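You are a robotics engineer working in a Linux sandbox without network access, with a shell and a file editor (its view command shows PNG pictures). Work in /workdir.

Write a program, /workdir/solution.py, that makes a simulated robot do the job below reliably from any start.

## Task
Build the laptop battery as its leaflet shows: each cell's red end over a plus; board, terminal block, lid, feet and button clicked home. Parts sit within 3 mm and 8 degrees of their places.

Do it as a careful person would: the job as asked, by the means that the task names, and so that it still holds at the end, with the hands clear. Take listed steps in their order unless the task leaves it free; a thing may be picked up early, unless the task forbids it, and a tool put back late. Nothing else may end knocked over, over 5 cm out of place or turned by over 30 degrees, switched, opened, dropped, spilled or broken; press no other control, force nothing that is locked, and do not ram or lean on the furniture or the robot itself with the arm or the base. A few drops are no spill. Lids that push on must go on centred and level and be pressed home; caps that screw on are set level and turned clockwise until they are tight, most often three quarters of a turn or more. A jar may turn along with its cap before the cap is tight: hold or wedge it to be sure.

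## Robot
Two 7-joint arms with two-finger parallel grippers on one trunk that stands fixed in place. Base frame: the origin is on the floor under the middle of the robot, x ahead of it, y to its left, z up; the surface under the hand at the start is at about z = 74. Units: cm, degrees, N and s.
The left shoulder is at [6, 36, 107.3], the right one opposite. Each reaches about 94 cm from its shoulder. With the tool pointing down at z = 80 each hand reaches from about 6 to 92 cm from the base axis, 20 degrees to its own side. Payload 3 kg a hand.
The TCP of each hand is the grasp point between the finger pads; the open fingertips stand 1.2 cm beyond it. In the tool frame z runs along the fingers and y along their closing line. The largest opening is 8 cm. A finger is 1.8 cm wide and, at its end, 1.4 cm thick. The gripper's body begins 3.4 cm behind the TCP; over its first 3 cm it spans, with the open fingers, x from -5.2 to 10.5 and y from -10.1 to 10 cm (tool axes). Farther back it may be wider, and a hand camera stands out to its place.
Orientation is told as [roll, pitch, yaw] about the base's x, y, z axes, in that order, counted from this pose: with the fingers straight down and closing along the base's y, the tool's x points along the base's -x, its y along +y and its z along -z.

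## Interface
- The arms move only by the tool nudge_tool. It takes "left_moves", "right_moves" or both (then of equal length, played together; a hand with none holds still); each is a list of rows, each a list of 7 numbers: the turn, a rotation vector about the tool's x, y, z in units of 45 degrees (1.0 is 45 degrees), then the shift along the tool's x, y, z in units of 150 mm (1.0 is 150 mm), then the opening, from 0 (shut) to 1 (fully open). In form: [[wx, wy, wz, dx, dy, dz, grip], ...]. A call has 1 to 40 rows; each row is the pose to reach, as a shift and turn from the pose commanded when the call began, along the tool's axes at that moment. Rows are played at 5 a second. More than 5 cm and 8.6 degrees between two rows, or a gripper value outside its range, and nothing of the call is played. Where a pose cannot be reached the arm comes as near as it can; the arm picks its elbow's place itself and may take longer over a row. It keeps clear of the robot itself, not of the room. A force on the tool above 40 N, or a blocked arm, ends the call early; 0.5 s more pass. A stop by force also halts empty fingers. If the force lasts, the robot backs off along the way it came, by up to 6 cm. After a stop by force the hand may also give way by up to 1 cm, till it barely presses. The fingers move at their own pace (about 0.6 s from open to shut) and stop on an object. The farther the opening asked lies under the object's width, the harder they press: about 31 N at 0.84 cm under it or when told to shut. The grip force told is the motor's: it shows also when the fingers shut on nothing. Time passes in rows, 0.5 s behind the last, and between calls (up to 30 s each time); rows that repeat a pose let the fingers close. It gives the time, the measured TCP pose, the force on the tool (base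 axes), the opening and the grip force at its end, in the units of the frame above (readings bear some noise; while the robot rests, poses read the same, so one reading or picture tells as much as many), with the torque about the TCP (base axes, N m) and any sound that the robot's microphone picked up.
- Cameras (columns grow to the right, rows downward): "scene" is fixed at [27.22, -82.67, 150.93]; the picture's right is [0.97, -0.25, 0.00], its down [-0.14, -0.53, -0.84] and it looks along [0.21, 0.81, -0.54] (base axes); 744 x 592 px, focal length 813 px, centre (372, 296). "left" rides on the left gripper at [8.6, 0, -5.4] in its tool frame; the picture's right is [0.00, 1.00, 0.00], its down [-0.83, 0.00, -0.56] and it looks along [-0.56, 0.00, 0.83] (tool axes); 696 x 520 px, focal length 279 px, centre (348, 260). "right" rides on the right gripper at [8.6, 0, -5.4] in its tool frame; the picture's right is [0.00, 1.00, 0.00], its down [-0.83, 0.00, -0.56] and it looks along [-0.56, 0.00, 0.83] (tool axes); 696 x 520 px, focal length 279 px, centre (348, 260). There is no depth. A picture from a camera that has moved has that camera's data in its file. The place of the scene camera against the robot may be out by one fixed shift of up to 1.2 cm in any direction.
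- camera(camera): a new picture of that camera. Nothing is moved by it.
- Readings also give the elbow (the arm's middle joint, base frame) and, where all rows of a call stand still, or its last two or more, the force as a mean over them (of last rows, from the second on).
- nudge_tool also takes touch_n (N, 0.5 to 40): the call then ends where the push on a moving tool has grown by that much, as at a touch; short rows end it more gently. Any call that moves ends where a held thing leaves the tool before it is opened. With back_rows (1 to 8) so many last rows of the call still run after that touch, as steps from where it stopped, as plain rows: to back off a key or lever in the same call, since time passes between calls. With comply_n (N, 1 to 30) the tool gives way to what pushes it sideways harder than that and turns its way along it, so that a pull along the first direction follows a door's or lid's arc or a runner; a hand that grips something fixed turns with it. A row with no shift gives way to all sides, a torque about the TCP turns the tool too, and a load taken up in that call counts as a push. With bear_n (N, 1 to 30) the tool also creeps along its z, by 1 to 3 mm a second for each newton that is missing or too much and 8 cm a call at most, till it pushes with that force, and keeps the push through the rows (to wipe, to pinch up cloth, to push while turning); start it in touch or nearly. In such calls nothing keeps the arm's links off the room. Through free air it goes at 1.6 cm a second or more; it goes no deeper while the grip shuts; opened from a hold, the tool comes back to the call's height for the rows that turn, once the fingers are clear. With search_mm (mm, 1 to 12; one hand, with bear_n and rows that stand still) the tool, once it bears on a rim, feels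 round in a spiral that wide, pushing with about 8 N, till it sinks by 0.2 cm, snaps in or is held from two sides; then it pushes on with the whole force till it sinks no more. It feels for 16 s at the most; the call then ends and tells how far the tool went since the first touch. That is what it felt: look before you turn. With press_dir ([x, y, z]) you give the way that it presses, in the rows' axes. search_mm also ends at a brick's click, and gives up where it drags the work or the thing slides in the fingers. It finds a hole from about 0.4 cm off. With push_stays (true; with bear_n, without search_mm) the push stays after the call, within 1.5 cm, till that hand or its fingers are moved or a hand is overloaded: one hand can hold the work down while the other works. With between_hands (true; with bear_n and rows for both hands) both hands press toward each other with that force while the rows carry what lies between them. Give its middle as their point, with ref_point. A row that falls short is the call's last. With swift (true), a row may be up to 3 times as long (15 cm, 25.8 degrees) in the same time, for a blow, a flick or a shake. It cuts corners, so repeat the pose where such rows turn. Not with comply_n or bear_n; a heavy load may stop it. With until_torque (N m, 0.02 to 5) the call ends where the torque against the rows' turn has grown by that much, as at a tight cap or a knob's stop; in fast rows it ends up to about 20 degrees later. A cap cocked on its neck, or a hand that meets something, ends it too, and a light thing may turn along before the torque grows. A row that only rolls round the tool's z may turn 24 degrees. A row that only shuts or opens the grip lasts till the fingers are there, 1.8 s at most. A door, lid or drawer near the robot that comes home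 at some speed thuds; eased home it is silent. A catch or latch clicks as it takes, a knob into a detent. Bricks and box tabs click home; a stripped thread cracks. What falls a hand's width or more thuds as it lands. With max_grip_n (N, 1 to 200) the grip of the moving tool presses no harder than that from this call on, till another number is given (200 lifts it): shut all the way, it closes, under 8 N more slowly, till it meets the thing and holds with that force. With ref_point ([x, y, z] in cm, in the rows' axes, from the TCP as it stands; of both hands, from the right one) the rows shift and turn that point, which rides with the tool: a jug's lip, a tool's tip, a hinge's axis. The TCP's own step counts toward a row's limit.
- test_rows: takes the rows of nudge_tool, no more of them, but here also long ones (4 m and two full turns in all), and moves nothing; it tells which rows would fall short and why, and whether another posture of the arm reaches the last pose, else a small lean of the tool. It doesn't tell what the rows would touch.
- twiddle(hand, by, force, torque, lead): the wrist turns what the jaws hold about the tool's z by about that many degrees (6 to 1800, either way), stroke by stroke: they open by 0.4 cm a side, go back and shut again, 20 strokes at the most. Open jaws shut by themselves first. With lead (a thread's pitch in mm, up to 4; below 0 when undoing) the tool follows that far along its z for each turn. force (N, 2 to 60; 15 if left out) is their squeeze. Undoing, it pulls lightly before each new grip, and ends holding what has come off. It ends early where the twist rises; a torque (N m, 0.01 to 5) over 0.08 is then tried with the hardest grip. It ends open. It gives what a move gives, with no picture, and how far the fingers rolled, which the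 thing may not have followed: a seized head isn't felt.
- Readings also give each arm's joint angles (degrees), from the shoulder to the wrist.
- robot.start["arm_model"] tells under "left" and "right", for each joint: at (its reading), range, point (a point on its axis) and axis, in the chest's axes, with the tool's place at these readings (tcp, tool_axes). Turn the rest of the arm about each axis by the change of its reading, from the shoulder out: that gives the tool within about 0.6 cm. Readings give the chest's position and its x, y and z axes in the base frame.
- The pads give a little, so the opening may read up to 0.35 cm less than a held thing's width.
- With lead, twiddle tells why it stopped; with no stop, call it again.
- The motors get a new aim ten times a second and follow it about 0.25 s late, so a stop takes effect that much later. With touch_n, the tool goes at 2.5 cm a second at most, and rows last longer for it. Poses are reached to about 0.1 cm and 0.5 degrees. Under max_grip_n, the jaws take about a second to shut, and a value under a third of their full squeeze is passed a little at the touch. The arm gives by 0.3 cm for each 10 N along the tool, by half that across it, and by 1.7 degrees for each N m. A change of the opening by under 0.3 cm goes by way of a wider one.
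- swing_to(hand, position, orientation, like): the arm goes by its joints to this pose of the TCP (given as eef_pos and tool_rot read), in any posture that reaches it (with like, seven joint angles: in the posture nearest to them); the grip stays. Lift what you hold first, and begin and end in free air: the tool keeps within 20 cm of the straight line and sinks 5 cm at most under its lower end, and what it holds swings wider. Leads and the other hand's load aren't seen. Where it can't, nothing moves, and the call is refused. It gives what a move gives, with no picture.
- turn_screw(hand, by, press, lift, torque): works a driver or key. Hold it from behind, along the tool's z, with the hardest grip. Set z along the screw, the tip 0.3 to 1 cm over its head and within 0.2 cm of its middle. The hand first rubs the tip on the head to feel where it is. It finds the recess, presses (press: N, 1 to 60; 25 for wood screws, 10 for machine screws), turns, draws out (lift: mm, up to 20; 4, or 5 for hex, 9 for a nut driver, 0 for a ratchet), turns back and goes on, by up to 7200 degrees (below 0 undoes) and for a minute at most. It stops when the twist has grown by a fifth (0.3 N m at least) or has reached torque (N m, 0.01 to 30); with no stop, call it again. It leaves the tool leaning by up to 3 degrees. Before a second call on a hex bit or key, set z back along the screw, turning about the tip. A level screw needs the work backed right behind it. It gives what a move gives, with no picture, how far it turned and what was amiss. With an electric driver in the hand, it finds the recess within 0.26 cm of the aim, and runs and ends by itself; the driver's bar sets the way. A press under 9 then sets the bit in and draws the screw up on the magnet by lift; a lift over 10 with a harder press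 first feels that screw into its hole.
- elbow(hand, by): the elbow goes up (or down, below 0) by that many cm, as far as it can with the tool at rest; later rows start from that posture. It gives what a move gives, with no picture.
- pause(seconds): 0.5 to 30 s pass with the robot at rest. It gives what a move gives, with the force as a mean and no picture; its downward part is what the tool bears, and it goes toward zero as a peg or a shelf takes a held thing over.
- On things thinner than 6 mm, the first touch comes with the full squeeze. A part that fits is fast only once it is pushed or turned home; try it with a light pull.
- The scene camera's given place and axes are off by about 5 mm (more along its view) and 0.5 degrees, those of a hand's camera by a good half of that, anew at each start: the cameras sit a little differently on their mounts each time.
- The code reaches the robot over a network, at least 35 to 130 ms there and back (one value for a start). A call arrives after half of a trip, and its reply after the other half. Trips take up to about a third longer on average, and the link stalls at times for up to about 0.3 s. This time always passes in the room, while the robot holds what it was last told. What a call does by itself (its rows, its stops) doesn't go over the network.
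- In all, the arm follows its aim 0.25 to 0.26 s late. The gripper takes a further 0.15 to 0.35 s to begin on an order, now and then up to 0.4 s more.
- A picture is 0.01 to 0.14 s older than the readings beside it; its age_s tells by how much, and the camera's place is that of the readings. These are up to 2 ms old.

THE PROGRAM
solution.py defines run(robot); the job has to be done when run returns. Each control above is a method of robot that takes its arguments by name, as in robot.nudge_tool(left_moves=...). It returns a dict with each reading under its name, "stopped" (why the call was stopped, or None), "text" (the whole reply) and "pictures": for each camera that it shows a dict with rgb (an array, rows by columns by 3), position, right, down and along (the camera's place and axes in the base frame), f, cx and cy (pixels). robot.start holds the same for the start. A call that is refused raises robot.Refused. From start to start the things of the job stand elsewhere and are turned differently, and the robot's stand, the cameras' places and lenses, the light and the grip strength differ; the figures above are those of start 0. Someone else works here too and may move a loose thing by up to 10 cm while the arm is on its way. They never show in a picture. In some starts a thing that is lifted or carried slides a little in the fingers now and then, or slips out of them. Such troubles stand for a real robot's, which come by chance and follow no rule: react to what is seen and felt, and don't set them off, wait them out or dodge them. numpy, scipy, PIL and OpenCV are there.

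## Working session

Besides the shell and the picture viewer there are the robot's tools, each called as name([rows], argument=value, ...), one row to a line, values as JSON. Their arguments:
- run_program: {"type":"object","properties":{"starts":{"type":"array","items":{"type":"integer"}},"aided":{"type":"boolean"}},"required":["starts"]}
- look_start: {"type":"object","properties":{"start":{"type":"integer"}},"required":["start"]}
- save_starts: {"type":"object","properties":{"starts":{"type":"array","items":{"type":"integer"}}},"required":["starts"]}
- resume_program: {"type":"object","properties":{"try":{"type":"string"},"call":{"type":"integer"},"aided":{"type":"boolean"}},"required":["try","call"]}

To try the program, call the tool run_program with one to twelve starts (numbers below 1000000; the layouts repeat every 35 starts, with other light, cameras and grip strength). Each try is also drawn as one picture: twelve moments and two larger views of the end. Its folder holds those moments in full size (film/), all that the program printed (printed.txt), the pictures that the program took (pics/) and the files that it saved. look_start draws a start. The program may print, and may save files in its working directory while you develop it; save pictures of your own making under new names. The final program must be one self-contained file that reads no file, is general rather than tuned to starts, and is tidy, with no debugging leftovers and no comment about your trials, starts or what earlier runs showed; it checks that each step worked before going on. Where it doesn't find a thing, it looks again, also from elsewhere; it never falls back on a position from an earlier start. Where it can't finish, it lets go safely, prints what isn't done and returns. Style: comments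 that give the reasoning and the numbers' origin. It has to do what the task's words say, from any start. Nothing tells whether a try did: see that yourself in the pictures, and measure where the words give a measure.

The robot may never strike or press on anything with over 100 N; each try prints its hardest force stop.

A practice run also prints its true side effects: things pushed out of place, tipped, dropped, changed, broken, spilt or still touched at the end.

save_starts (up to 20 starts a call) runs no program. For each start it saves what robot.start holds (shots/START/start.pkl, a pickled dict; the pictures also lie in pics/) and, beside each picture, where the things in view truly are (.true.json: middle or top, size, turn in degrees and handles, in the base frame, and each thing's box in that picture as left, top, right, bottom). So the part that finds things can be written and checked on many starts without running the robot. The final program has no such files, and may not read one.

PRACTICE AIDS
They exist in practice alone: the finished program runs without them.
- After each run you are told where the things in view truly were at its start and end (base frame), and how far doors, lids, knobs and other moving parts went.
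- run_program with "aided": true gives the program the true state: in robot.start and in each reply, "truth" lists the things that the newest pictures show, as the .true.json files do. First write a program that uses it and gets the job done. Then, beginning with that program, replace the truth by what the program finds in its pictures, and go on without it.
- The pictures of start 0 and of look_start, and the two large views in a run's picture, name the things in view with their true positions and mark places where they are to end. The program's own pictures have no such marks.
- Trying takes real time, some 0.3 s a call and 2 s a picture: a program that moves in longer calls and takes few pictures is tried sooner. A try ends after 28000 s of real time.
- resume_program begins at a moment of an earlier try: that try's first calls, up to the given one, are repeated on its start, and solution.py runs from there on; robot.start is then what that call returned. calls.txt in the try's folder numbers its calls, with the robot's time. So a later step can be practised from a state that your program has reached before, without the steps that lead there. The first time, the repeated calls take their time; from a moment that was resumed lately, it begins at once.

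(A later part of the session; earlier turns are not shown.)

```bash
cd /workdir && cat dev/src/20_kinds.py; cat /tmp/t.py; cat dev/load.py; cat dev/inject.py
```

```text
# ---------------------------------------------------------------------------
# What the things look like. Sizes and marks were measured in close pictures;
# each frame sits at the thing's middle, with z up as it is built in.
# ---------------------------------------------------------------------------

# Tints: log(red / green) and log(blue / green), counted from those of the table top.
GREEN, RED, ORANGE = (-0.62, -0.12), (0.95, 0.0), (0.55, -0.55)
BLUE, PALE_BLUE, GREY, WHITE = (-0.3, 0.4), (-0.18, 0.25), (-0.07, 0.13), (-0.04, 0.06)

UPRIGHT = np.eye(4)
HALF_TURNS = (UPRIGHT, turn(z=180))
ALL_HALF_TURNS = HALF_TURNS + (turn(x=180), turn(y=180))
FLIPS = (UPRIGHT, turn(x=180))
TOPPLED = (turn(y=90), turn(y=-90))


def rectangle(x, y):
    return np.array([(x[0], y[0]), (x[1], y[0]), (x[1], y[1]), (x[0], y[1])], float)


def circle(radius):
    angles = np.linspace(0, 2 * np.pi, 32, endpoint=False)
    return radius * np.c_[np.cos(angles), np.sin(angles)]


def sides_of(outline, height):
    """Start, end and outward normal of each side of a counter-clockwise outline."""
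    points = np.c_[outline, np.full(len(outline), height)]
    return [(a, b, unit(np.cross(b - a, UP))) for a, b in zip(points, np.roll(points, -1, 0))]


# An edge is (start, end, normal of one face, normal of the other, whether it shows as a line
# also where it is not part of the silhouette).
def prism(outline, height):
    sides = sides_of(outline, -height / 2)
    edges = [(a, b, out, -UP, True) for a, b, out in sides]
    edges += [(a, b, out, UP, True) for a, b, out in sides_of(outline, height / 2)]
    return edges + [(a, a + height * UP, out, sides[i - 1][2], len(outline) == 4)
                    for i, (a, _, out) in enumerate(sides)]


def cuboid(x, y, z):
    return prism(rectangle((-x / 2, x / 2), (-y / 2, y / 2)), z)


def drawn(outline, height):
    """A mark on the upper face."""
    return [(a, b, UP, UP, True) for a, b, _ in sides_of(outline, height)]


def band(outline, height):
    """A line around the sides."""
    return [(a, b, out, out, True) for a, b, out in sides_of(outline, height)]


def turned(edges, *turns):
    return [(*carry(pose, edge[:4]), edge[4]) for pose in turns for edge in edges]


@dataclass(eq=False)
class Kind:
    """The shape and looks of one sort of thing, and how it may be gripped."""
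    name: str
    size: tuple
    tints: tuple
    edges: list                   # where pictures show them, which rounded corners and blur shift a little
    postures: tuple = (UPRIGHT,)  # how it can rest, the usual way first
    twins: tuple = HALF_TURNS     # turns after which it fits its place just as well
    axis: int = None              # the axis of a round thing
    pinch: tuple = (1,)           # along which of its axes the fingers have room at its place
    bite: float = 0.0             # how far below its top the fingertips can reach there
    marked_face: int = 0          # 1 or -1 where only a mark on its top or bottom tells the two apart
    mark: float = 0.0             # the roughness halfway between a plain face and that one
    tinted_at: tuple = (-0.6, -0.2, 0.2, 0.6)  # shares of its half sizes where its tints are looked for

    @cached_property
    def half(self):
        return np.array(self.size) / 2

    @cached_property
    def dots(self):
        """Points along the edges: place, direction, the two faces' normals, whether always shown."""
        spacing = 0.14 + max(self.size) / 120
        dots = []
        for a, b, one, other, line in self.edges:
            count = max(1, round(norm(b - a) / spacing))
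            dots += [(a + (b - a) * (i + 0.5) / count, unit(b - a), (one, other), line)
                     for i in range(count)]
        return [np.array(column) for column in zip(*dots)]

    @cached_property
    def core(self):
        """Points well inside it, which any view sees in its tints."""
        return np.array(list(itertools.product(self.tinted_at, repeat=3))) * self.half

    def likeness(self, tones):
        """1 for its own tints, falling to 0; strong tints vary more with the light."""
        return np.max([np.exp(-0.5 * ((tones[..., 1:] - tint) ** 2).sum(-1)
                              / (0.05 + 0.3 * norm(tint)) ** 2) for tint in self.tints], axis=0)

    def extent(self, pose, direction=UP):
        """How far it reaches from its middle along this direction."""
        share = abs(direction @ pose[:3, :3]) * self.half
        if self.axis is None:
            return share.sum()
        return share[self.axis] + norm(np.delete(share, self.axis))


# The outline of the metal strip on both faces of a plate.
NICKEL = [(0.5, -2.2), (0.5, -1.2), (0.26, -1.2), (0.26, 1.2), (0.5, 1.2), (0.5, 2.2)]
NICKEL = np.r_[NICKEL, np.negative(NICKEL)]
LID_TOP = 0.63         # above the lid's middle
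LABEL = rectangle((-3.22, 6.02), (-2.12, 2.12))
TRAY_RIM = 1.93        # above the table, like all heights in the tray's frame
RIB_TOP = 1.79         # of the rib between the two rows of cells
CHIPS = [rectangle((-0.68, 0.17), (y - 0.5, y + 0.5)) for y in (-1.0, 1.0)]
GOLD_FINGERS = [rectangle((0.4, 0.88), (y - 0.11, y + 0.11)) for y in np.linspace(-1.8, 1.8, 10)]
BOARD_PRINT = turned([edge for mark in CHIPS + GOLD_FINGERS for edge in drawn(mark, 0.08)],
                     *(twin @ turn(y=90) for twin in HALF_TURNS))
# Spans and top of the tray's floor, ribs, two sockets and walls, and of the jig's corners.
TRAY_BUILD = [((-13.6, 13.6), (-2.9, 2.9), 1.1), ((-13.6, 9.0), (-0.72, 0.72), RIB_TOP),
              ((10.0, 10.7), (-2.5, 2.5), 1.7), ((11.66, 13.2), (-2.03, 2.03), 1.7),
              *(((-13.6, 13.6), (2.66 * side, 2.9 * side), TRAY_RIM) for side in (-1, 1)),
              *(((13.3 * end, 14.4 * end), (-3.6, 3.6), TRAY_RIM) for end in (-1, 1)),
              *(((11.6 * end, 14.4 * end), (2.9 * side, 3.6 * side), 1.8)
                for end in (-1, 1) for side in (-1, 1))]
# The middles of the pluses on the tray's floor, and the outline of one.
PLUSES = np.array([(x, y, 1.12) for x in (-7.2, 0.0, 7.2) for y in (-1.7, 1.7)])
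PLUS = np.concatenate([carry(turn(z=yaw), [(0.6, -0.17, 0), (0.6, 0.17, 0), (0.17, 0.17, 0)])
                       for yaw in (0, 90, 180, 270)])

PLATE = Kind("contact plate", (0.48, 5.2, 1.86), (WHITE,),
             cuboid(0.49, 5.17, 1.81) + turned(drawn(NICKEL, 0.24), *TOPPLED),
             (UPRIGHT, turn(y=90)), ALL_HALF_TURNS, pinch=(0, 1), bite=0.85)
CELL = Kind("cell", (6.5, 1.8, 1.8), (GREEN, RED),
            turned(prism(circle(0.905), 6.44) + band(circle(0.905), 2.17), turn(y=90)),
            twins=(UPRIGHT,), axis=0, bite=1.72)
BOARD = Kind("board", (0.2, 4.4, 1.8), (GREEN,), cuboid(0.16, 4.38, 1.76) + BOARD_PRINT,
             (UPRIGHT, turn(y=90)), bite=0.75, tinted_at=(-0.8, 0.0, 0.8))
BLOCK = Kind("terminal block", (1.0, 3.6, 2.35), (BLUE,), cuboid(1.0, 3.6, 2.23),
             (UPRIGHT, turn(y=90), turn(x=90)), bite=1.1, marked_face=1, mark=0.1)
LID = Kind("lid", (27.2, 5.8, 1.26), (GREY,),
           cuboid(27.16, 5.78, 1.22) + drawn(LABEL, LID_TOP)
           + drawn(rectangle((-7.51, -4.89), (-0.82, 0.82)), 0.91)   # the button's socket
           + drawn(rectangle((-7.24, -5.16), (-0.54, 0.54)), 0.89)
           + drawn(rectangle((11.84, 12.97), (-1.88, 1.88)), 0.6),   # the window
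           twins=(UPRIGHT,), bite=1.0)
SOCKET_AT, SOCKET_LENGTH = (-6.2, 0.0, LID_TOP), 2.62
FOOT = Kind("foot", (1.6, 1.6, 0.95), (GREY,), prism(circle(0.79), 0.92),
            (UPRIGHT, turn(y=90)), tuple(turn(z=yaw) for yaw in range(0, 360, 45)),
            axis=2, pinch=(0, 1), bite=0.65, marked_face=-1, mark=0.03)
BUTTON = Kind("button", (2.0, 1.0, 1.26), (ORANGE,), cuboid(2.0, 1.0, 1.18),
              (UPRIGHT, turn(x=90), turn(y=90)), pinch=(1, 0), bite=0.7, marked_face=1, mark=0.015)
TRAY = Kind("tray", (27.2, 5.8, 2 * TRAY_RIM), (GREY,),
            drawn(rectangle((-13.56, 13.64), (-2.9, 2.9)), TRAY_RIM - 0.03)
            + drawn(rectangle((-13.29, 13.37), (-2.66, 2.66)), TRAY_RIM)
            + drawn(rectangle((11.66, 13.2), (-2.03, 2.03)), 1.68)   # the block's socket
            + [edge for plus in PLUSES for edge in drawn((PLUS + plus)[:, :2], plus[2])])
STAND = Kind("board stand", (20.0, 7.0, 0.5), (PALE_BLUE,), cuboid(19.9, 6.9, 0.5))
REST = Kind("cell rest", (8.4, 24.0, 0.4), (WHITE,), cuboid(8.4, 24.0, 0.4))
LEAFLET = Kind("leaflet", (42.0, 29.7, 0.3), (WHITE,), cuboid(42.0, 29.7, 0.3), (turn(x=60),))


@dataclass(eq=False)
class Seat:
    """Where a part belongs, in the frame of what it is built into."""
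    kind: Kind
    host: Kind
    place: tuple
    entry: float           # how high above its place it first meets its neighbours
    fall: float = 0.03     # from how high above it the part finds the rest of the way alone
    click: bool = False


LID_SEAT = Seat(LID, TRAY, (0.04, 0, 2.63), 1.5, click=True)
# The leaflet's steps. A cell's frame has x towards its red end, and so towards its plus.
SEATS = [*(Seat(PLATE, TRAY, (x, 0, 2.03), 0.85) for x in (-12.97, -5.78, 1.4, 8.58)),
         *(Seat(CELL, TRAY, (x, y, 2.0), 1.9, 0.95) for x in (-9.4, -2.2, 5.0) for y in (1.67, -1.67)),
         Seat(BOARD, TRAY, (10.36, 0, 2.0), 0.75, 0.45, click=True),
         Seat(BLOCK, TRAY, (12.44, 0, 2.28), 0.75, click=True),
         LID_SEAT,
         *(Seat(FOOT, LID, (x, 0, LID_TOP + 0.48), 0.6, click=True) for x in (-10.8, 8.4)),
         Seat(BUTTON, LID, (-6.2, 0, LID_TOP + 0.63), 0.35, click=True)]


exec(open('dev/load.py').read())
B=builder_of('runs/029_start176',14); b,P=B.bench,B.planner
b.loose=[Part(BUTTON,shift(52.2,21.2,74.63)@turn(z=43))]
for name,pose in (('upside',turn(x=180)),('upside tilt',turn(x=174)),('upright',turn())):
  for yaw in (0,40,100):
    p=Part(FOOT,shift(62.8,-1.5,b.frame[2,3]+0.475)@turn(z=yaw)@pose); th=b.things()
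    face=face_up(p.pose); t=time.time()
    R=rightings(FOOT,face)
    print(name,yaw,'face',face,'rightings',len(R),sum(P.with_room(p,g,th) is not None for g,*_ in R),'grips',len(grip_table(FOOT,face)),sum(P.with_room(p,g,th) is not None for g in grip_table(FOOT,face)),'spots',len(P.free_spots(p,th)))
    pl=P.to_table(p,SEATS[14],th); print('   to_table',pl and (B.arm.coordinates(p.pose@pl.grip.tool),B.arm.coordinates(pl.goal@pl.grip.holding)),time.time()-t)
for k in (PLATE,BLOCK,FOOT,BUTTON,CELL,BOARD,LID): print(k.name,[(len(grip_table(k,f)),len(rightings(k,f))) for f in range(6)])
import glob, json, sys, os, pickle, time
sys.path.insert(0,'/workdir/dev')
from montage import montage
from stats import truth
for _f in sorted(glob.glob('/workdir/dev/src/*.py')): exec(compile(open(_f).read(),_f,'exec'))
def load(run,which=None):
    cal=np.load(run+'/cal.npz'); meta=[json.loads(l) for l in open(run+'/views.jsonl')]
    meta=[m for m in meta if m['cam']=='left']
    files=sorted((f for f in glob.glob(run+'/pics/*_left.png') if not f.endswith('/000_left.png')),key=lambda f:int(os.path.basename(f).split('_')[0]))
    V=[]; cam=Camera(cal['mount'])
    for k,(f,m) in enumerate(zip(files,meta)):
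        if which is not None and k not in which: continue
        p=json.load(open(f[:-3]+'json')); p['rgb']=cv2.imread(f)[...,::-1]
        r,pi,y=m['rot']; tool=shift(*m['pos'])@turn(z=y)@turn(y=pi)@turn(x=r)@FINGERS_DOWN
        v=View(p,tool,m['w'],cam); v.raw=np.ascontiguousarray(p['rgb'][...,::-1]); v.truth=m['truth']; v.k=k; V.append(v)
    cam.table_tone=cal['tone'] if 'tone' in cal else table_tone(V[:6],cal['tray'])
    return cal['tray'],V
def start_of(run): return int(run.split('start')[-1])
SURVEYS=sorted(glob.glob('/workdir/runs/009_*')+glob.glob('/workdir/runs/010_*'),key=start_of)

KINDS={'cell':CELL,'plate':PLATE,'board':BOARD,'block':BLOCK,'lid':LID,'foot':FOOT,'button':BUTTON}
def true_pose(t):
    k=KINDS[t['name'].split()[-1]]; P=shift(*t['centre'])@turn(z=t['yaw'])
    if k is LID: P=P@shift(z=-0.25)
    return k,P
def overlay(v,kind,pose,r=None,size=200,gam=0.7,others=()):
    c=v.project(place_of(pose)); r=r or max(25,1.25*abs(v.project(corners((pose,kind.half)))-c).max()); sc=size/2/r
    M=np.array([[sc,0,size/2-sc*c[0]],[0,sc,size/2-sc*c[1]]])
    im=cv2.warpAffine(v.raw,M,(size,size),flags=cv2.INTER_CUBIC); im=(255*(im/255.)**gam).astype(np.uint8)
    for P,col in [(o,(255,255,0)) for o in others]+[(pose,(255,0,255))]:
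        for q in v.project(carry(P,outline_in(v,kind,P,())[0])):
            q=(M@np.r_[q,1]).round().astype(int)
            if 0<=q.min() and q.max()<size: im[q[1],q[0]]=col
    return im
def old_shots(r):
    S=pickle.load(open(f'runs/{r}_start0/shots.pkl','rb')); tray,V=load('runs/009_start0',range(6)); out=[]
    for p in S:
        m=p['reading']; r_,pi,y=m['left_tool_rot']; tool=shift(*m['left_eef_pos'])@turn(z=y)@turn(y=pi)@turn(x=r_)@FINGERS_DOWN
        v=View(p,tool,m['left_width'],V[0].camera); v.raw=np.ascontiguousarray(p['rgb'][...,::-1]); v.tag=p['tag']; v.truth=p['reply'].get('truth'); out.append(v)
    return tray,out
def dbg(*a): pass

np.set_printoptions(precision=2,suppress=True,linewidth=170)
def bench_of(run,nbuilt=0):
    tray,V=load(run,range(20)); b=Bench(V[:8],tray); b.find_fixtures(b.sweep(V))
    for s in SEATS[:nbuilt]:
        b.built[s]=Part(s.kind,b.seat_pose(s))
        if s.kind is LID: b.hosts[LID]=b.seat_pose(s)
    b.covered=nbuilt>=12
    return b
def pics_before(run,word):
    out=[];k=None
    for l in open(run+'/log.txt'):
        if ' pic ' in l: k=int(l.split()[-1])
        if l.startswith(word): out.append((k,l.strip()))
    return out
class FakeRobot:
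    def __init__(s,n): s.start=pickle.load(open(f'/workdir/shots/{n%35}/start.pkl','rb'))
def builder_of(run,nbuilt):
    B=Builder(FakeRobot(start_of(run))); B.bench=bench_of(run,nbuilt); B.planner=Planner(B.arm,B.bench); return B
def cached_builder(s,nbuilt):
    d,T=pickle.load(open('/workdir/out/benches.pkl','rb'))[s]
    b=Bench.__new__(Bench); b.__dict__=d; b.hosts={TRAY:b.frame}
    for seat in SEATS[:nbuilt]:
        b.built[seat]=Part(seat.kind,b.seat_pose(seat))
        if seat.kind is LID: b.hosts[LID]=b.seat_pose(seat)
    b.loose=[Part(*true_pose(t)) for t in T if t['name'].split()[-1] in KINDS and true_pose(t)[0] in [x.kind for x in SEATS[nbuilt+1:]]]
    B=Builder(FakeRobot(s)); B.bench=b; B.planner=Planner(B.arm,b); return B


# ---- practice only: lets parts fall on purpose to exercise the recovery ----
_INJ = dict(rng=None, left=None, dropped={})
_P = {'contact plate': 0.25, 'cell': 0.2, 'board': 0.5, 'terminal block': 0.5, 'lid': 0.4, 'foot': 0.3, 'button': 0.5}
_pick, _play, _head = Builder.pick, Arm.play, Builder.head_for
def _ipick(self, part, grip):
    if _INJ['rng'] is None: _INJ['rng'] = np.random.default_rng(int(abs(self.camera.table_tone[0]) * 1e6) % 100000)
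    r = _INJ['rng']; _INJ['left'] = None
    _pick(self, part, grip)
    if r.random() < _P[part.kind.name] * 0.3 ** _INJ['dropped'].get(part.kind.name, 0): _INJ['left'] = (part.kind.name, r.random())
def _iplay(self, poses, trust=0.4, **options):
    if _INJ['left'] is None or options or self.opening > 0: return _play(self, poses, trust, **options)
    name, share = _INJ['left']; _INJ['left'] = None
    _INJ['dropped'][name] = _INJ['dropped'].get(name, 0) + 1
    k = int(share * (len(poses) - 2)); rows = self.rows(poses[:k + 1])['left_moves']
    rows += [list(rows[-1])]
    for row in rows[-3:]: row[6] = min(1.0, (self.width + 0.6) / 8)
    dbg('INJECT', name, share)
    self.robot.nudge_tool(left_moves=rows)
    self.reply = self.robot.nudge_tool(left_moves=[[0.0] * 7] * 2)
    self.aim = self.pose
    return 'the held thing left the tool'
Builder.pick, Arm.play = _ipick, _iplay
```

```bash
cd /workdir && cat dev/src/10_geometry.py dev/src/30_arm.py
```

```text
"""Build the laptop battery in its leaflet's order: plates, cells, board, block, lid, feet, button.

The left hand does the whole job, guided by its own camera.

1. It finds the tray by its six red pluses, calibrates the camera on them and feels the tray's height.
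2. It maps the table, the wall and the leaflet, and finds each part by fitting its edges to several views.
3. For each seat it plans a grip that has room at both ends of the move. A part that lies badly is first
   stood up, set down elsewhere or drawn out.
4. Each part is looked at before it is gripped, in the fingers and in its seat. Then the fingertips feel
   its height, and a part with a catch has to be heard to click.
5. After any setback the hand puts down what it holds, looks for what is missing and plans anew.

Lengths are in cm, angles in degrees and forces in N. The tray's frame lies on the table under the middle
pair of pluses, with x towards the terminal end (the robot's right) and y away from the robot.
"""

import itertools
from dataclasses import dataclass, replace
from functools import cache, cached_property

import cv2
import numpy as np
from numpy.linalg import inv, norm
from scipy.optimize import least_squares
from scipy.spatial.transform import Rotation


class Setback(Exception):
    """A step did not work; the caller looks again and tries anew."""


# ---------------------------------------------------------------------------
# Geometry. Poses are 4 x 4 matrices.
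# ---------------------------------------------------------------------------

UP = np.array([0.0, 0.0, 1.0])


def shift(x=0.0, y=0.0, z=0.0):
    pose = np.eye(4)
    pose[:3, 3] = x, y, z
    return pose


def turn(x=0.0, y=0.0, z=0.0):
    """The pose that turns by this rotation vector."""
    pose = np.eye(4)
    pose[:3, :3] = cv2.Rodrigues(np.radians([x, y, z]))[0]
    return pose


def nudged(pose, change):
    """The pose shifted by change[:3] and turned by change[3:], in its own axes."""
    return pose @ shift(*change[:3]) @ turn(*change[3:])


def difference(pose, other):
    """The change for which nudged(pose, change) gives other."""
    step = inv(pose) @ other
    return np.r_[step[:3, 3], Rotation.from_matrix(step[:3, :3]).as_rotvec(degrees=True)]


def place_of(pose):
    return pose[:3, 3]


def yaw_of(pose):
    return np.degrees(np.arctan2(pose[1, 0], pose[0, 0]))


def carry(pose, points):
    """Points given in the pose's frame, told in the outer frame."""
    return np.asarray(points, float) @ pose[:3, :3].T + pose[:3, 3]


def unit(vectors):
    return vectors / np.maximum(norm(vectors, axis=-1, keepdims=True), 1e-9)


def angle_between(a, b):
    return np.degrees(np.arctan2(norm(np.cross(a, b)), np.dot(a, b)))


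def swing(a, b):
    """The shortest rotation vector that takes direction a to direction b."""
    return unit(np.cross(a, b)) * angle_between(a, b)


QUARTER_TURNS = (turn(), turn(x=90), turn(x=-90), turn(y=90), turn(y=-90), turn(y=180))


def face_up(pose):
    """Which of the quarter turns brings the frame's z nearest to upright."""
    return int(np.argmax([(pose @ quarter)[2, 2] for quarter in QUARTER_TURNS]))


def levelled(pose):
    """The nearest pose that has an axis exactly upright."""
    place, top = place_of(pose), (pose @ QUARTER_TURNS[face_up(pose)])[:3, 2]
    return shift(*place) @ turn(*swing(top, UP)) @ shift(*-place) @ pose


def wrap(degrees):
    return (degrees + 180.0) % 360.0 - 180.0


def box(pose, x, y, z):
    """The box with these (low, high) spans in the pose's frame, as (middle pose, half sizes)."""
    spans = np.array([x, y, z], float)
    return pose @ shift(*spans.mean(1)), abs(spans[:, 1] - spans[:, 0]) / 2


def corners(solid):
    middle, half = solid
    return carry(middle, np.array(list(itertools.product((-1, 1), repeat=3))) * half)


def gaps(these, those):
    """Gap between each of these boxes and each of those (below 0: overlap), by separating axes."""
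    a, half_a = (np.array(column) for column in zip(*these))
    b, half_b = (np.array(column) for column in zip(*those))
    relative = inv(a)[:, None] @ b[None]
    axes_b = relative[..., :3, :3].swapaxes(-1, -2)
    axes_a = np.broadcast_to(np.eye(3), axes_b.shape)
    mixed = np.cross(axes_a[..., :, None, :], axes_b[..., None, :, :]).reshape(len(a), len(b), 9, 3)
    axes = unit(np.concatenate([axes_a, axes_b, mixed + 1e-7], axis=2))
    apart = abs(axes @ relative[..., :3, 3:])
    reach_a = abs(axes) @ half_a[:, None, :, None]
    reach_b = abs(axes @ relative[..., :3, :3]) @ half_b[None, :, :, None]
    return (apart - reach_a - reach_b).max(axis=(2, 3))


# ---------------------------------------------------------------------------
# The arm. The kit lies before the left shoulder, so the left hand does the
# whole job and only one camera has to be calibrated.
# ---------------------------------------------------------------------------

FINGERS_DOWN = np.diag([-1.0, 1.0, -1.0, 1.0])  # the tool's axes at roll = pitch = yaw = 0
FULL_OPENING = 8.0     # given with the task, like the fingers' sizes
TIP = 1.24             # the fingertips touch the table with the TCP this high above it
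FINGER_HALF = 0.9      # half a finger's width
# Points all over a finger pad, in the tool's frame.
PAD = np.array(list(itertools.product(np.linspace(-0.9, 0.9, 13), [0], np.linspace(-1, TIP, 15))))
CAMERA_AT = np.array([8.6, 0.0, -5.4])  # in the tool's frame, as the task gives it
WRIST_BACK = 20.7      # the wrist centre lies this far behind the TCP (from arm_model) ...
WRIST_ASIDE = 8.8      # ... and this far from the tool's axis
UPPER_ARM, FOREARM = 32.7, 39.3         # from arm_model as well
MIDDLE_TWIST = -45     # the last joint runs from -209 to 119 degrees
TOUCH = 4.0            # N; well above the force reading's noise of about 0.5 N
ROW_TURN = 7.5         # a row may turn by 8.6 degrees
ROWS_PER_CALL = 22     # keeps a call's whole turn under 180 degrees


def tool_pose(position, yaw=0.0, pitch=0.0):
    """Fingers down, turned by yaw, then tipped about the closing line (above 0: camera up)."""
    return shift(*position) @ turn(z=yaw) @ turn(y=pitch) @ FINGERS_DOWN


def tool_at(coordinates):
    """The pose that has this place, lean and yaw (see Arm.coordinates)."""
    return shift(*coordinates[:3]) @ turn(z=coordinates[6]) @ turn(*coordinates[3:6]) @ FINGERS_DOWN


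def finger_boxes(tool, opening):
    """Both fingertips, then the wider finger roots."""
    half = opening / 2
    tips = [box(tool, (-FINGER_HALF, FINGER_HALF), (s * half, s * (half + 1.45)), (-1.3, TIP))
            for s in (-1, 1)]
    roots = [box(tool, (-1.05, 1.05), (s * (half + 0.6), s * (half + 2.7)), (-3.4, -1.1))
             for s in (-1, 1)]
    return tips + roots


def body_boxes(tool):
    """Gripper body, its side box, the camera and the last link, as the other hand saw them."""
    return [box(tool, (-2.3, 2.3), (-10.4, 10.4), (-13.0, -3.4)),
            box(tool, (-5.3, 0.0), (-1.8, 1.8), (-8.6, -4.6)),
            box(tool, (0.0, 11.2), (-1.5, 1.5), (-10.0, -5.1)),
            box(tool, (-4.6, 4.6), (-4.6, 4.6), (-30.0, -11.0))]


class Arm:
    """One arm, moved to poses given in the base frame."""

    def __init__(self, robot, side):
        self.robot, self.side = robot, side
        self.reply = robot.start
        self.aim = self.pose
        self.opening = min(self.width, FULL_OPENING)
        self.catches = 0           # how many were heard to snap in, less those that popped out again
        model = robot.start["arm_model"][side]
        self.hinges = np.add(robot.start["chest position"], model["point"])
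        self.axes, self.ranges = unit(np.array(model["axis"], float)), np.array(model["range"])
        self.first_joints, self.first_pose = self.joints, self.pose
        self.shoulder = self.hinges[0]

    def reading(self, name):
        return np.array(self.reply[f"{self.side}_{name}"], float)

    @property
    def pose(self):
        roll, pitch, yaw = self.reading("tool_rot")
        return (shift(*self.reading("eef_pos")) @ turn(z=yaw) @ turn(y=pitch) @ turn(x=roll)
                @ FINGERS_DOWN)

    @property
    def joints(self):
        return self.reading("joint angles")

    @property
    def width(self):
        return float(self.reading("width"))

    @property
    def downward(self):
        """Straight down, in the axes that rows are given in."""
        return (-self.aim[2, :3]).tolist()

    def bearing(self, position):
        """The direction of this place from the shoulder."""
        x, y = (position - self.shoulder)[:2]
        return np.degrees(np.arctan2(y, x))

    def coordinates(self, tool):
        """Place, lean and yaw. The lean turns along with the yaw, so that a load stays level,
        and the yaw is counted so that no turn crosses the last joint's stop."""
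        lean = swing(-UP, tool[:3, 2])
        yaw = yaw_of(turn(*-lean) @ tool @ FINGERS_DOWN)
        middle = self.bearing(place_of(tool)) + MIDDLE_TWIST
        return np.r_[place_of(tool), carry(turn(z=-yaw), lean), middle + wrap(yaw - middle)]

    def untwisted(self, place, lean, yaw):
        """The pose with these coordinates, as far as that keeps the last joint well off its stops."""
        middle = self.bearing(place) + MIDDLE_TWIST
        return tool_at(np.r_[place, lean, np.clip(yaw, middle - 138, middle + 138)])

    def wrist(self, tool):
        """Frame at the wrist centre: z along the tool, x towards the shoulder."""
        along = tool[:3, 2]
        behind = place_of(tool) - WRIST_BACK * along
        level = unit((self.shoulder - behind) * [1, 1, 0])
        inward = unit(level - along * (level @ along))
        frame = shift(*(behind + WRIST_ASIDE * inward))
        frame[:3, :3] = np.c_[inward, np.cross(along, inward), along]
        return frame

    def bend(self, wrist):
        """The angle from the forearm to the tool, with the elbow up; below 0 if out of reach."""
        home = self.shoulder - place_of(wrist)
        span = norm(home)
        if not 24.0 < span < UPPER_ARM + FOREARM - 1.3:
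            return -1.0
        rise = np.arcsin(home[2] / span) + np.arccos(
            (span ** 2 + FOREARM ** 2 - UPPER_ARM ** 2) / (2 * span * FOREARM))
        to_elbow = unit(home * [1, 1, 0]) * np.cos(rise) + UP * np.sin(rise)
        return np.degrees(np.arctan2(to_elbow @ wrist[:3, 0], -to_elbow @ wrist[:3, 2]))

    def twist(self, tool):
        """How far the last joint is from the middle of its range."""
        return self.coordinates(tool)[6] - self.bearing(place_of(tool)) - MIDDLE_TWIST

    def reaches(self, tool):
        """A quick check that elbow, wrist and last joint stay some degrees inside their ranges."""
        return self.bend(self.wrist(tool)) > 0 and abs(self.twist(tool)) < 148

    def strained(self, tool):
        return self.bend(self.wrist(tool)) < 30 or abs(self.twist(tool)) > 100

    def wrist_box(self, tool):
        """A nearly straight wrist may swing out to either side of the tool."""
        wrist = self.wrist(tool)
        half = 6 + WRIST_ASIDE * (1 - ramp(self.bend(wrist), 15, 40))
        return box(wrist, (-9, 6), (-half, half), (-9, 6))

    def chain(self, joints):
        """The tool's pose and each joint's place and axis, at these joint angles."""
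        pose, hinges, axes = np.eye(4), [], []
        for hinge, axis, change in zip(self.hinges, self.axes, joints - self.first_joints):
            hinges.append(carry(pose, hinge))
            axes.append(pose[:3, :3] @ axis)
            pose = pose @ shift(*hinge) @ turn(*axis * change) @ shift(*-hinge)
        return pose @ self.first_pose, np.array(hinges), np.array(axes)

    def towards(self, joints, tool, free=1.0):
        """The joints after a short move to this pose: the robot turns them as little as it can."""
        pose, hinges, axes = self.chain(joints)
        miss = difference(pose, tool).reshape(2, 3) @ pose[:3, :3].T
        slope = np.c_[np.radians(np.cross(axes, place_of(pose) - hinges)), axes].T * free
        return joints + slope.T @ np.linalg.solve(slope @ slope.T + 1e-4 * np.eye(6), miss.ravel())

    def posture(self, tool, swivel):
        """Joint angles for a pose with the fingers down; a swivel below 0 swings the elbow inward."""
        # From a rough elbow-up posture, the third joint is led to the swivel while the others find the pose.
        joints = np.array([-self.bearing(place_of(tool)), 20, 0, 130, 0, 30, self.twist(tool) + MIDDLE_TWIST])
        for share in np.clip(np.linspace(-0.5, 1.3, 19), 0, 1):
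            joints[2] = share * swivel
            joints = self.towards(joints, tool, free=np.arange(7) != 2)
        return joints

    def take_posture(self, joints):
        """Swing towards these joint angles, 1 cm higher. The robot takes the nearest of a few
        postures, and at another place it has other ones to choose from."""
        self.reply = self.robot.swing_to(hand=self.side, position=(self.reading("eef_pos") + UP).tolist(),
                                         orientation=self.reading("tool_rot").tolist(), like=joints.tolist())
        self.aim = self.pose

    def line(self, start, goal, step):
        """Evenly spaced poses from start (left out) to goal."""
        a, b = self.coordinates(start), self.coordinates(goal)
        count = int(max(norm(b[:3] - a[:3]) / step, norm(b[3:] - a[3:]) / ROW_TURN)) + 1
        return [tool_at(c) for c in np.linspace(a, b, count + 1)[1:]]

    def path(self, way):
        """Poses close enough together to check a way by."""
        return (tool for a, b in zip(way, way[1:]) for tool in self.line(a, b, 2.5))

    def rows(self, poses):
        """These poses as nudge_tool takes them: from the commanded pose, in units of 45 degrees and 15 cm."""
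        changes = [difference(self.aim, pose) for pose in poses]
        rows = [np.r_[c[3:] / 45, c[:3] / 15, self.opening / FULL_OPENING] for c in changes]
        return {f"{self.side}_moves": np.array(rows).tolist()}

    def play(self, poses, trust=0.4, **options):
        """Play one call and return why it stopped early, if it did.

        Rows count from the commanded pose, which is not reported. Our estimate of it is
        drawn towards each reading by `trust`, which also works off what friction leaves.
        """
        self.reply = self.robot.nudge_tool(**self.rows(poses), **options)
        heard = str(self.reply.get("heard"))
        self.catches += heard.count("snap") - heard.count("pop")
        miss = difference(poses[-1], self.pose)
        on_course = norm(miss[:3]) < 0.2 and norm(miss[3:]) < 0.8 and not self.reply["stopped"]
        self.aim = nudged(poses[-1], miss * (trust if on_course else 1.0))
        return self.reply["stopped"]

    def move(self, goal, step=4.0, rest=0, **options):
        """Go straight to goal and rest there for some rows; return why it stopped, if it did."""
        poses = self.line(self.aim, goal, step)
        while len(poses) > ROWS_PER_CALL:
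            stopped = self.play(poses[:ROWS_PER_CALL - 4], **options)
            if stopped or norm(difference(poses[ROWS_PER_CALL - 5], self.pose)[:3]) > 2.0:
                return stopped or "fell short"
            poses = self.line(self.aim, goal, step)
        return self.play(poses + [goal] * rest, **options)

    def settle(self, goal, within=0.04):
        """Repeat a pose until the reading agrees with it; one move leaves about 0.1 cm."""
        for _ in range(5):
            miss = difference(goal, self.pose)
            if norm(miss[:2]) < within and abs(miss[2]) < 2 * within and norm(miss[3:]) < 8 * within:
                return
            if self.move(goal, rest=1, trust=0.6):
                raise Setback("the hand met something")

    def set_opening(self, opening):
        """Three rows cover the 0.6 s that the fingers need; return why it stopped, if it did."""
        self.opening = float(np.clip(opening, 0.0, FULL_OPENING))
        return self.play([self.aim] * 3, trust=0.0)
```

```bash
cd /workdir && cat dev/src/70_bench.py dev/src/85_hand.py
```

```text
# ---------------------------------------------------------------------------
# The bench: what stands where
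# ---------------------------------------------------------------------------

SURE = 0.42            # true things score this and more, look-alikes less
LIKELY = 0.3           # enough for a thing seen just where it is expected
SUSPECT = 0.2          # enough to go and look from close by
CLUTTER = 0.23         # where there are many edges, as in the tray, look-alikes score this much more


def first_line(places, strength, start):
    """Middle of the first long straight line beyond start, counted from the jig outward."""
    beyond = (places / start > 1) & (strength > 0.25)
    if not beyond.any():
        raise Setback("an edge of the table is not in view")
    close = beyond & (abs(places) < abs(places[beyond]).min() + 2.5)
    return np.average(places[close], weights=strength[close])


def table_edges(chart):
    """The table's left (at the wall), right and near edge; the jig is screwed on square to them."""
    across = np.percentile(chart.grain[abs(chart.ys) < 20, :, 0], 30, axis=0)
    along = np.percentile(-chart.grain[:, abs(chart.xs) < 24, 0], 30, axis=1)
    # The kit's own long edges all lie nearer to the jig than these starts.
    return (first_line(chart.xs, across, -33), first_line(chart.xs, across, 22),
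            first_line(chart.ys, along, -18))


def find_leaflet(chart, frame, views):
    """The leaflet, by its foot line: white behind it, and table before it and beside its ends."""
    whiteness = blur(np.clip(chart.tones[..., 2], 0, 0.08), 1.5)
    inside = np.c_[np.linspace(-1, 1, 15) * (LEAFLET.half[0] - 1), np.full(15, 0.7)]
    outside = np.r_[inside[1:-1] * [1, -1], inside[[0, -1]] * [1.1, 1]]
    feet = plane_grid(inv(chart.origin) @ frame, (-25, 25), (8, 30), 0.4)[..., :2].reshape(-1, 1, 2)

    def contrast(yaw):
        white, table = (sample(whiteness, (feet + points @ turn(z=yaw)[:2, :2].T) / chart.pitch)
                        for points in (inside, outside))
        return (white - table).mean(1)

    yaw = max(range(-25, 26), key=lambda yaw: contrast(yaw).max())
    foot = chart.origin @ shift(*feet[contrast(yaw).argmax(), 0], 0.5) @ turn(z=yaw)
    guess = foot @ LEAFLET.postures[0] @ shift(y=LEAFLET.half[1])
    leaflet = fit(LEAFLET, guess, views, lying_slack(LEAFLET, guess, 0.6, 0.1, 0.7, 1.0))
    if leaflet.support < SURE:
        raise Setback("the leaflet is not in view")
    return leaflet


def within(places, solids, margin=0.0):
    """Which places lie, seen from above, inside one of these level boxes."""
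    inside = np.zeros(len(places), bool)
    for middle, half in solids:
        level = np.c_[places[:, :2], np.full(len(places), middle[2, 3])]
        inside |= (abs(carry(inv(middle), level)) < half + margin).all(1)
    return inside


class Bench:
    """The room around the tray, the parts that lie about and those that are built in."""

    def __init__(self, views, tray):
        self.frame = tray
        self.hosts = {TRAY: tray}  # what parts are built into; the lid joins it later
        chart = Chart(views, tray, (-55, 45), (-35, 34), 0.25)
        self.left, self.right, self.near = table_edges(chart)
        leaflet = find_leaflet(chart, tray, views).pose
        x, y, z = LEAFLET.half
        foot = shift(*carry(leaflet, (0, -y, 0))) @ turn(z=yaw_of(leaflet))
        self.under_leaflet = box(foot, (-x, x), (0, 30), (-1, 1))
        # The wall and the leaflet with its prop, which the hand cannot pass over.
        self.tall = [box(tray, (self.left - 20, self.left), (-90, 90), (-50, 120)),
                     box(leaflet, (-x, x), (-y, y), (-12, z))]
        self.table = box(tray, (self.left, 90), (self.near, 90), (-4, 0))
        self.jig = box(tray, (-15.6, 15.6), (-4.6, 4.6), (0, 0.8))
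        self.shell = [box(tray, x, y, (0, top)) for x, y, top in TRAY_BUILD]
        # Another kit lies on the next table; a cell can roll onto the low rims of its first things.
        self.next_rims = box(tray, (self.right + 7, self.right + 12), (self.near, 32), (0, 0.45))
        next_kit = box(tray, (self.right + 12, 90), (self.near, 90), (0, 2))
        self.fixtures = [self.jig, self.next_rims, next_kit, *self.shell]
        self.trivets = []          # low things that parts may stand on
        self.slots = []            # poses in which the stand holds a board
        self.slot_walls = []
        self.loose, self.built = [], {}
        self.covered = False       # whether the lid may hide what is in the tray

    def seat_pose(self, seat):
        return self.hosts[seat.host] @ shift(*seat.place)

    def empty_seats(self, kind):
        return [seat for seat in SEATS
                if seat.kind is kind and seat.host in self.hosts and seat not in self.built]

    def uncovered(self, seat):
        return not self.covered or LID in (seat.host, seat.kind)

    def seat_under(self, part):
        """(seat, the part's pose in it) if the part already stands in an empty seat of its own."""
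        for seat, twin in itertools.product(self.empty_seats(part.kind), part.kind.twins):
            pose = self.seat_pose(seat) @ twin
            miss = difference(pose, part.pose)
            askew = norm(miss[3:])
            if part.kind.axis is not None:
                askew = angle_between(pose[:3, part.kind.axis], part.pose[:3, part.kind.axis])
            if norm(miss[:2]) < 0.3 and abs(miss[2]) < seat.entry and askew < 10:
                return seat, pose
        return None

    def things(self, but=()):
        """Boxes of all that stands on the table."""
        parts = [*self.loose, *self.built.values()]
        return self.fixtures + self.slot_walls + [part.solid for part in parts if part not in but]

    def top(self):
        """The height of the tallest of them."""
        return max(middle[2, 3] + abs(middle[2, :3]) @ half for middle, half in self.things())

    def has_room(self, part, others=()):
        """Whether a part can be there at all: the jig's orange corners look much like the button."""
        taken = [other.solid for other in (*self.loose, *self.built.values(), *others)]
        room = gaps([part.kernel], [self.table, *self.fixtures, *taken]).min()
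        return room > -0.05 or bool(self.seat_under(part))

    def screens(self, but=None):
        """What can hide a part in the tray or in the stand; the tray's depths are too dark to count."""
        depths = box(self.frame, (-13.6, 13.6), (-2.9, 2.9), (0, 1.45))
        return [depths, *self.shell, *self.slot_walls,
                *((part.pose, 0.9 * part.kind.half) for part in self.built.values() if part is not but)]

    def sweep(self, views, around=None, radius=0.0):
        """These views, to be searched around a place or else over the whole table."""
        x, y = (self.left, self.right + 15), (self.near - 1, 32)
        if around is not None:
            u, v, _ = carry(inv(self.frame), around)
            x, y = (u - radius, u + radius), (v - radius, v + radius)
        return Sweep(views, self.frame, x, y)

    def from_edge(self, places):
        return carry(inv(self.frame), places)[..., 1] - self.near

    def on_jig(self, part):
        return within(part.place[None], [self.jig])[0]

    def in_clutter(self, part):
        return within(part.place[None], [self.jig, self.next_rims])[0]

    def credit(self, part):
        """Its score, less what a look-alike would gain at its place; few of those stand right in a seat."""
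        return part.score - CLUTTER * self.in_clutter(part) / (2 if self.seat_under(part) else 1)

    def on_table(self, places):
        """Which of these places are on the table top itself."""
        u, v, _ = carry(inv(self.frame), places).T
        return ((self.left + 0.7 < u) & (u < self.right + 7) & (v > self.near)
                & ~within(places, [self.under_leaflet, self.jig]))

    def find_fixtures(self, sweep):
        """The cell rest with its pegs, and the stand with its five slots."""
        for kind, top in ((REST, 0.65), (STAND, 0.5)):
            found = [fit(kind, guess, nearest_views(sweep.views, place_of(guess)),
                         lying_slack(kind, guess, 0.3, 0, 0, 1))
                     for _, guess in sweep.guesses(kind, UPRIGHT, 0.0, self.on_table, 3)]
            best = max(found, key=lambda part: part.score, default=None)
            if best is None or best.score < LIKELY:
                continue
            x, y, z = kind.half
            base = best.pose @ shift(z=-z)
            self.trivets.append(box(base, (-x, x), (-y, y), (0, top)))
            if kind is STAND:
                middles = [base @ shift(along) for along in (-8, -4, 0, 4, 8)]
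                self.slots = [middle @ shift(z=top + BOARD.half[2]) for middle in middles]
                self.slot_walls = [box(middle, (-0.5, 0.5), (-2.8, 2.8), (0, 1.2)) for middle in middles]
        self.fixtures += self.trivets

    def at_rest(self, kind, guess, views):
        """The part near this pose: level on the table or in its slot, unless something props it up."""
        screens = self.screens()
        lean = 2.0 if kind is LID else 6.0
        level = levelled(guess)
        slotted = kind is BOARD and level[2, 2] > 0.5 and within(place_of(level)[None], self.slot_walls)[0]
        level[2, 3] = self.frame[2, 3] + kind.extent(level) + STAND.size[2] * slotted
        flat = fit(kind, level, views, lying_slack(kind, level, 0.3, 0.02, 0.1, lean / 2), screens)
        room = gaps([flat.solid], self.things()).min()
        if room > 0.5:
            return flat
        propped = fit(kind, guess, views, lying_slack(kind, guess, 0.3, 0.3, lean, lean / 2), screens)
        return flat if (slotted or room > -0.25) and flat.support > propped.support - 0.06 else propped

    def refit(self, kind, guess, views):
        """The same, the right way round; a rough guess may mislead about that, so it is asked twice."""
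        part = self.at_rest(kind, right_way_round(kind, guess, views, self.screens()), views)
        pose = right_way_round(kind, part.pose, views, self.screens())
        return part if np.allclose(pose, part.pose) else self.at_rest(kind, pose, views)

    def candidates(self, kind, sweep, count, fallen):
        """The best fit at each likely spot, the likeliest first; `fallen` also tries unusual rests."""
        floors = [(0.0, self.on_table), (0.5, lambda places: within(places, self.trivets, 2.0))]
        if fallen:
            floors += [(height, lambda places: within(places, [self.jig], 1.0))
                       for height in (0.8, 1.4, 2.0, 2.6, 3.2)]
            floors += [(0.3, lambda places: within(places, [self.next_rims], 1.0))]
        berths = [(1.0, slot) for slot in self.slots if kind is BOARD]
        berths += [(0.35, self.seat_pose(seat)) for seat in self.empty_seats(kind) if fallen]
        guesses = [(score, pose) for score, pose in berths if sweep.covers(place_of(pose))]
        if kind is LID and fallen:
            guesses += [(1.0, pose) for view in sweep.views for pose in lids_by_label(view)]
        for posture in kind.postures if fallen or kind is PLATE else kind.postures[:1]:
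            for floor, allowed in floors:
                guesses += sweep.guesses(kind, posture, floor, allowed, 4 + 3 * count)
        guesses = [pose for _, pose in sorted(guesses, key=lambda guess: -guess[0])]
        while guesses:
            spot = place_of(guesses[0])
            here = [norm((place_of(guess) - spot)[:2]) < 1.5 for guess in guesses]
            views = nearest_views(sweep.views, spot)
            if views:
                fits = [self.refit(kind, guess, views) for guess in itertools.compress(guesses, here)]
                yield max(fits, key=lambda part: part.score)
            guesses = [guess for guess, tried in zip(guesses, here) if not tried]

    def missing(self, kind):
        known = [*self.loose, *self.built.values()]
        return sum(seat.kind is kind for seat in SEATS) - sum(part.kind is kind for part in known)

    def suspects(self, kind, sweep, fallen):
        """Fits that may be the parts of this kind that are not accounted for, the best first."""
        count, sure, doubtful = self.missing(kind), [], []
        for part in itertools.islice(self.candidates(kind, sweep, count, fallen), 12 + 4 * count):
            if part.score > SUSPECT and self.has_room(part, sure):
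                (sure if part.score > SURE and not self.in_clutter(part) else doubtful).append(part)
            if len(sure) == count:
                break
        return sorted(sure + doubtful, key=self.credit, reverse=True)[:count + 3]

    def closer(self, part, views):
        """The part as close views show it; it may have toppled or lean, or the first fit may have erred."""
        def worth(one):
            return self.has_room(one) * (one.score + 0.04 * (one is same))

        kind = part.kind
        sweep = self.sweep(views, part.place, max(kind.half) + 2.5)
        same = self.refit(kind, part.pose, views)
        best = max([same, *itertools.islice(self.candidates(kind, sweep, 0, True), 3)], key=worth)
        if len(kind.postures) > 1:
            same, lengthwise = best, np.eye(3)[np.argmax(kind.size)]
            best = max([same, *(self.refit(kind, same.pose @ turn(*roll * lengthwise), views)
                                for roll in (-45, -22, 22, 45))], key=worth)
        if not self.has_room(best) or best.score < LIKELY:
            return None
        if kind.marked_face:
            as_is, flipped = (mark_evidence(kind, best.pose @ flip, views, self.screens()) for flip in FLIPS)
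            best.pose = best.pose @ FLIPS[int(flipped > as_is + 0.1)]
        return best

    def still_there(self, part, views, lean=0.3, up=0.03):
        """The part as these views show it, or None if it is not where it was or not the same way round."""
        screens = self.screens(but=part)
        least = SURE if part.kind is LID else LIKELY  # slid along itself, the lid keeps most of its edges
        for aside in (0.15, 0.04):  # with more freedom, a fit can stray to a neighbour's edges
            slack = lying_slack(part.kind, part.pose, aside, up, lean, 2.0)
            seen = fit(part.kind, part.pose, views, slack, screens)
            same_way = np.allclose(right_way_round(part.kind, seen.pose, views, screens), seen.pose)
            dbg('THERE', part.kind.name, part in self.built.values(), len(views), lean, difference(part.pose, seen.pose), seen.support, seen.tint, same_way)
            if norm((seen.place - part.place)[:2]) < 0.3:
                return seen if same_way and seen.score > least else None
        return None

    def forget_moved(self, views):
        """Strike out the parts that these views ought to show and do not."""
        def gone(part):
            above = [view for view in nearest_views(views, part.place, 3)
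                     if angle_between(view.eye - part.place, UP) < 35]
            return bool(above) and self.still_there(part, above) is None

        self.loose = [part for part in self.loose if not gone(part)]
        self.built = {seat: part for seat, part in self.built.items()
                      if not (self.uncovered(seat) and gone(part))}


# ---------------------------------------------------------------------------
# Looking around
# ---------------------------------------------------------------------------

# Where the idle right hand waits, and where the left one looks for the tray from: the first
# view covers the table before the left shoulder, the others what lies around that.
RIGHT_HAND_REST = ((42, -40, 108), (18, -70, 108))
FIRST_LOOKS = ((55, 22, 100), (66, 24, 104), (48, 34, 102), (52, 4, 104), (66, 4, 106))
# Camera along and above the tray, yaw and pitch: turning and tipping the hand separates
# the camera's mounting error from the tray's place.
CALIBRATION_VIEWS = ((-8, 15, -85, 0), (-3, 17, -85, 24), (0, 16, 0, 0), (3, 17, 75, 24), (8, 15, 75, 0))
SEARCH_ORDER = (LID, CELL, BLOCK, BUTTON, BOARD, FOOT, PLATE)  # the plainest to see first


class Scout:
    """Moves the left hand through free air and keeps the picture of the bench up to date."""

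    def __init__(self, robot):
        self.robot = robot
        self.arm = Arm(robot, "left")
        self.camera = Camera(inv(self.arm.pose) @ camera_pose(robot.start["pictures"]["left"]))
        self.bench = self.planner = None
        self.held = None           # the part in the hand, with its pose in the tool's frame

    def look(self):
        picture = self.robot.camera(camera="left")["pictures"]["left"]
        return View(picture, self.arm.pose, self.arm.width, self.camera)

    def go(self, goal, step=4.0, rest=0):
        stopped = self.arm.move(goal, step, rest)
        if stopped or norm(difference(goal, self.arm.pose)[:3]) > 1.5:
            raise Setback(f"the hand did not arrive ({stopped or 'out of reach'})")

    def rise(self, extra=0.0):
        """Straight up to the travelling height. After a push, the first move can fall short of it."""
        hover = self.planner.hover(self.arm.aim, load_of(self.arm.aim, self.held), extra)
        for _ in range(3):
            if self.arm.pose[2, 3] > hover[2, 3] - 0.3:
                return
            stopped = self.arm.move(hover, step=1.3, rest=1)
            if stopped:
                raise Setback(f"the hand did not rise ({stopped})")

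    def follow(self, goal, landing):
        """Go there from the arm's present posture; return whether there was a way.

        With the upper arm upright, the joints can take another course than foreseen,
        so the rest of the way is checked again at each stop.
        """
        arm, planner = self.arm, self.planner
        route = planner.route(arm.aim, [arm.joints], goal, landing, self.held)
        for index, tool in enumerate(route.way if route else ()):
            if index and not planner.followable(arm.joints, [arm.aim, *route.way[index:], landing]):
                return False
            self.go(tool, route.step, rest=2 if tool is goal else 0)
        return route is not None and planner.wall_room(arm.joints) > -0.5

    def travel(self, goal, landing=None):
        """Go there around the wall and the leaflet; return whether there was a way.

        Where the elbow would swing into the wall, the arm first changes its posture at the hub.
        """
        arm, landing = self.arm, goal if landing is None else landing
        self.rise()
        if self.follow(goal, landing):
            return True
        now, then = (arm.coordinates(tool)[6] for tool in (arm.aim, goal))
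        for yaw in (now, (now + then) / 2):
            hub = arm.untwisted(self.planner.hub, np.zeros(3), yaw)
            postures = [arm.posture(hub, swivel) for swivel in SWIVELS]
            onward = self.planner.route(hub, postures, goal, landing, self.held)
            for _ in range(4 if onward and self.follow(hub, hub) else 0):
                arm.take_posture(onward.joints)
                if self.follow(goal, landing):
                    return True
        return False

    def look_from(self, eye, yaw, pitch):
        tool = tool_pose((0, 0, 0), yaw, pitch)
        self.go(shift(*eye - carry(tool, CAMERA_AT)) @ tool, rest=2)
        return self.look()

    def look_at(self, place, offset, yaws=None):
        """A view of this place from about this offset, with as little turning of the hand as will do."""
        self.arm.opening = FULL_OPENING
        now = self.arm.coordinates(self.arm.aim)[6]
        yaws = yaws or [now + change for change in (0, 30, -30, 60, -60, 90, -90, 135, -135, 180)]
        for tool in itertools.islice(self.planner.viewpoints(place, offset, yaws), 12):
            if self.travel(tool):
                break
        return self.look()

    def views_around(self, place, height, spread, sides):
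        return [self.look_at(place, carry(turn(z=yaw), (spread, 0, height))) for yaw in sides]

    def feel_tray(self, tray):
        """The tray's frame at the height that the fingertips feel; pictures miss it by up to 0.1 cm."""
        tool = tool_pose(carry(tray, (-2.2, 0, RIB_TOP + TIP)), yaw_of(tray) + 90)
        self.arm.opening = 0.0
        self.go(shift(z=1.5) @ tool, step=1.5, rest=2)
        touched = self.arm.move(shift(z=-0.5) @ tool, step=0.1, touch_n=TOUCH)
        miss = self.arm.pose[2, 3] - tool[2, 3]
        dbg('FELT', miss, self.arm.pose[2, 3] - TIP - 74, tray[2, 3] - 74)
        self.go(shift(z=6) @ tool)
        self.arm.opening = FULL_OPENING
        if not touched or abs(miss) > 0.3:
            raise Setback("the tray is not where the pictures put it")
        return shift(z=miss) @ tray

    def find_tray(self):
        """The tray's frame and the views taken of it; this also calibrates the camera."""
        for position in FIRST_LOOKS:
            self.go(tool_pose(position, 0, 10), rest=2)
            views = [self.look()]
            tray = spot_tray(views[0])
            if tray is None:
                continue
            try:
                views += [self.look_from(carry(tray, (x, 0, z)), yaw_of(tray) + 90 + yaw, pitch)
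                          for x, z, yaw, pitch in CALIBRATION_VIEWS]
                tray = self.feel_tray(calibrate(views[1:], tray))
                return calibrate(views[1:], tray, keep_height=True), views
            except Setback as trouble:
                print(f"Looking for the tray again: {trouble}.")
        raise Setback("the tray was not found")

    def explore(self):
        """Find the tray, then from above it the room around, and only then look for the parts."""
        idle = Arm(self.robot, "right")
        for position in RIGHT_HAND_REST:
            idle.move(tool_pose(position))
        tray, views = self.find_tray()
        self.camera.table_tone = table_tone(views, tray)
        for height in (29, 33, 24):
            views += [self.look_from(carry(tray, (x, y, height)), yaw_of(tray) + 90 + yaw, pitch)
                      for x, y, yaw, pitch in ((-12, 0, 75, 0), (4, -15, 0, 18))]
            try:
                self.bench = Bench(views, tray)
                break
            except Setback as trouble:
                print(f"Looking at the room again: {trouble}.")
        else:
            raise Setback("the room around the tray could not be made out")
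        self.planner = Planner(self.arm, self.bench)
        sweep = self.bench.sweep(views + self.survey(24))
        self.bench.find_fixtures(sweep)
        self.take_stock(sweep, LIKELY, fallen=False)

    def survey(self, height):
        """Views of the whole table, close enough together to see each part from nearly above."""
        bench, views = self.bench, []
        rows, ahead = (bench.near + 5, -4, 12), yaw_of(bench.frame) + 90
        for column, x in enumerate(np.linspace(bench.right - 6, bench.left + 14, 4)):
            for y in rows[::-1] if column % 2 else rows:
                views.append(self.look_at(carry(bench.frame, (x, y, 0)), height * UP, [ahead]))
        return views

    def examine(self, part):
        """The part as it looks from close by on its four sides, in a list that is empty if it is not there."""
        height = 16 + max(part.kind.half) / 2
        sides = yaw_of(part.pose @ QUARTER_TURNS[face_up(part.pose)]) + np.arange(0, 360, 90)
        seen = self.bench.closer(part, self.views_around(part.place, height, 8, sides))
        dbg('EXAMINED', part.kind.name, part.place, part.score, *((seen.place, seen.pose[:3, 2], seen.score) if seen else ()))
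        return [seen] if seen else []

    def take_stock(self, sweep, least, fallen):
        """Enter the missing parts that these views show; doubtful ones only if there are no better."""
        bench = self.bench
        for kind in filter(bench.missing, SEARCH_ORDER):
            count, found = bench.missing(kind), []
            for part in bench.suspects(kind, sweep, fallen):
                if sum(bench.credit(one) > SURE for one in found) < count and bench.has_room(part, found):
                    seen = self.examine(part) if fallen or part.score < SURE else [part]
                    found += [one for one in seen if bench.credit(one) > least and bench.has_room(one, found)]
            bench.loose += sorted(found, key=bench.credit, reverse=True)[:count]

    def sweeps(self, near):
        """Ever more thorough looks, around this place and then over the whole table, each with the
        credit that a find needs. What has not turned up elsewhere by the last one may well be doubtful."""
        bench, spot = self.bench, np.append(near[:2], self.bench.frame[2, 3])
        yield bench.sweep(self.views_around(spot, 21, 6, (0, 120, 240)), spot, 15), LIKELY
        yield bench.sweep(self.survey(24)), LIKELY
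        yield bench.sweep(self.survey(19)), SUSPECT

    def search(self, near):
        """Look until every part is accounted for, in whatever posture it has come to rest."""
        for sweep, least in self.sweeps(near):
            self.bench.forget_moved(sweep.views)
            self.take_stock(sweep, least, fallen=True)
            if not any(map(self.bench.missing, SEARCH_ORDER)):
                return
```

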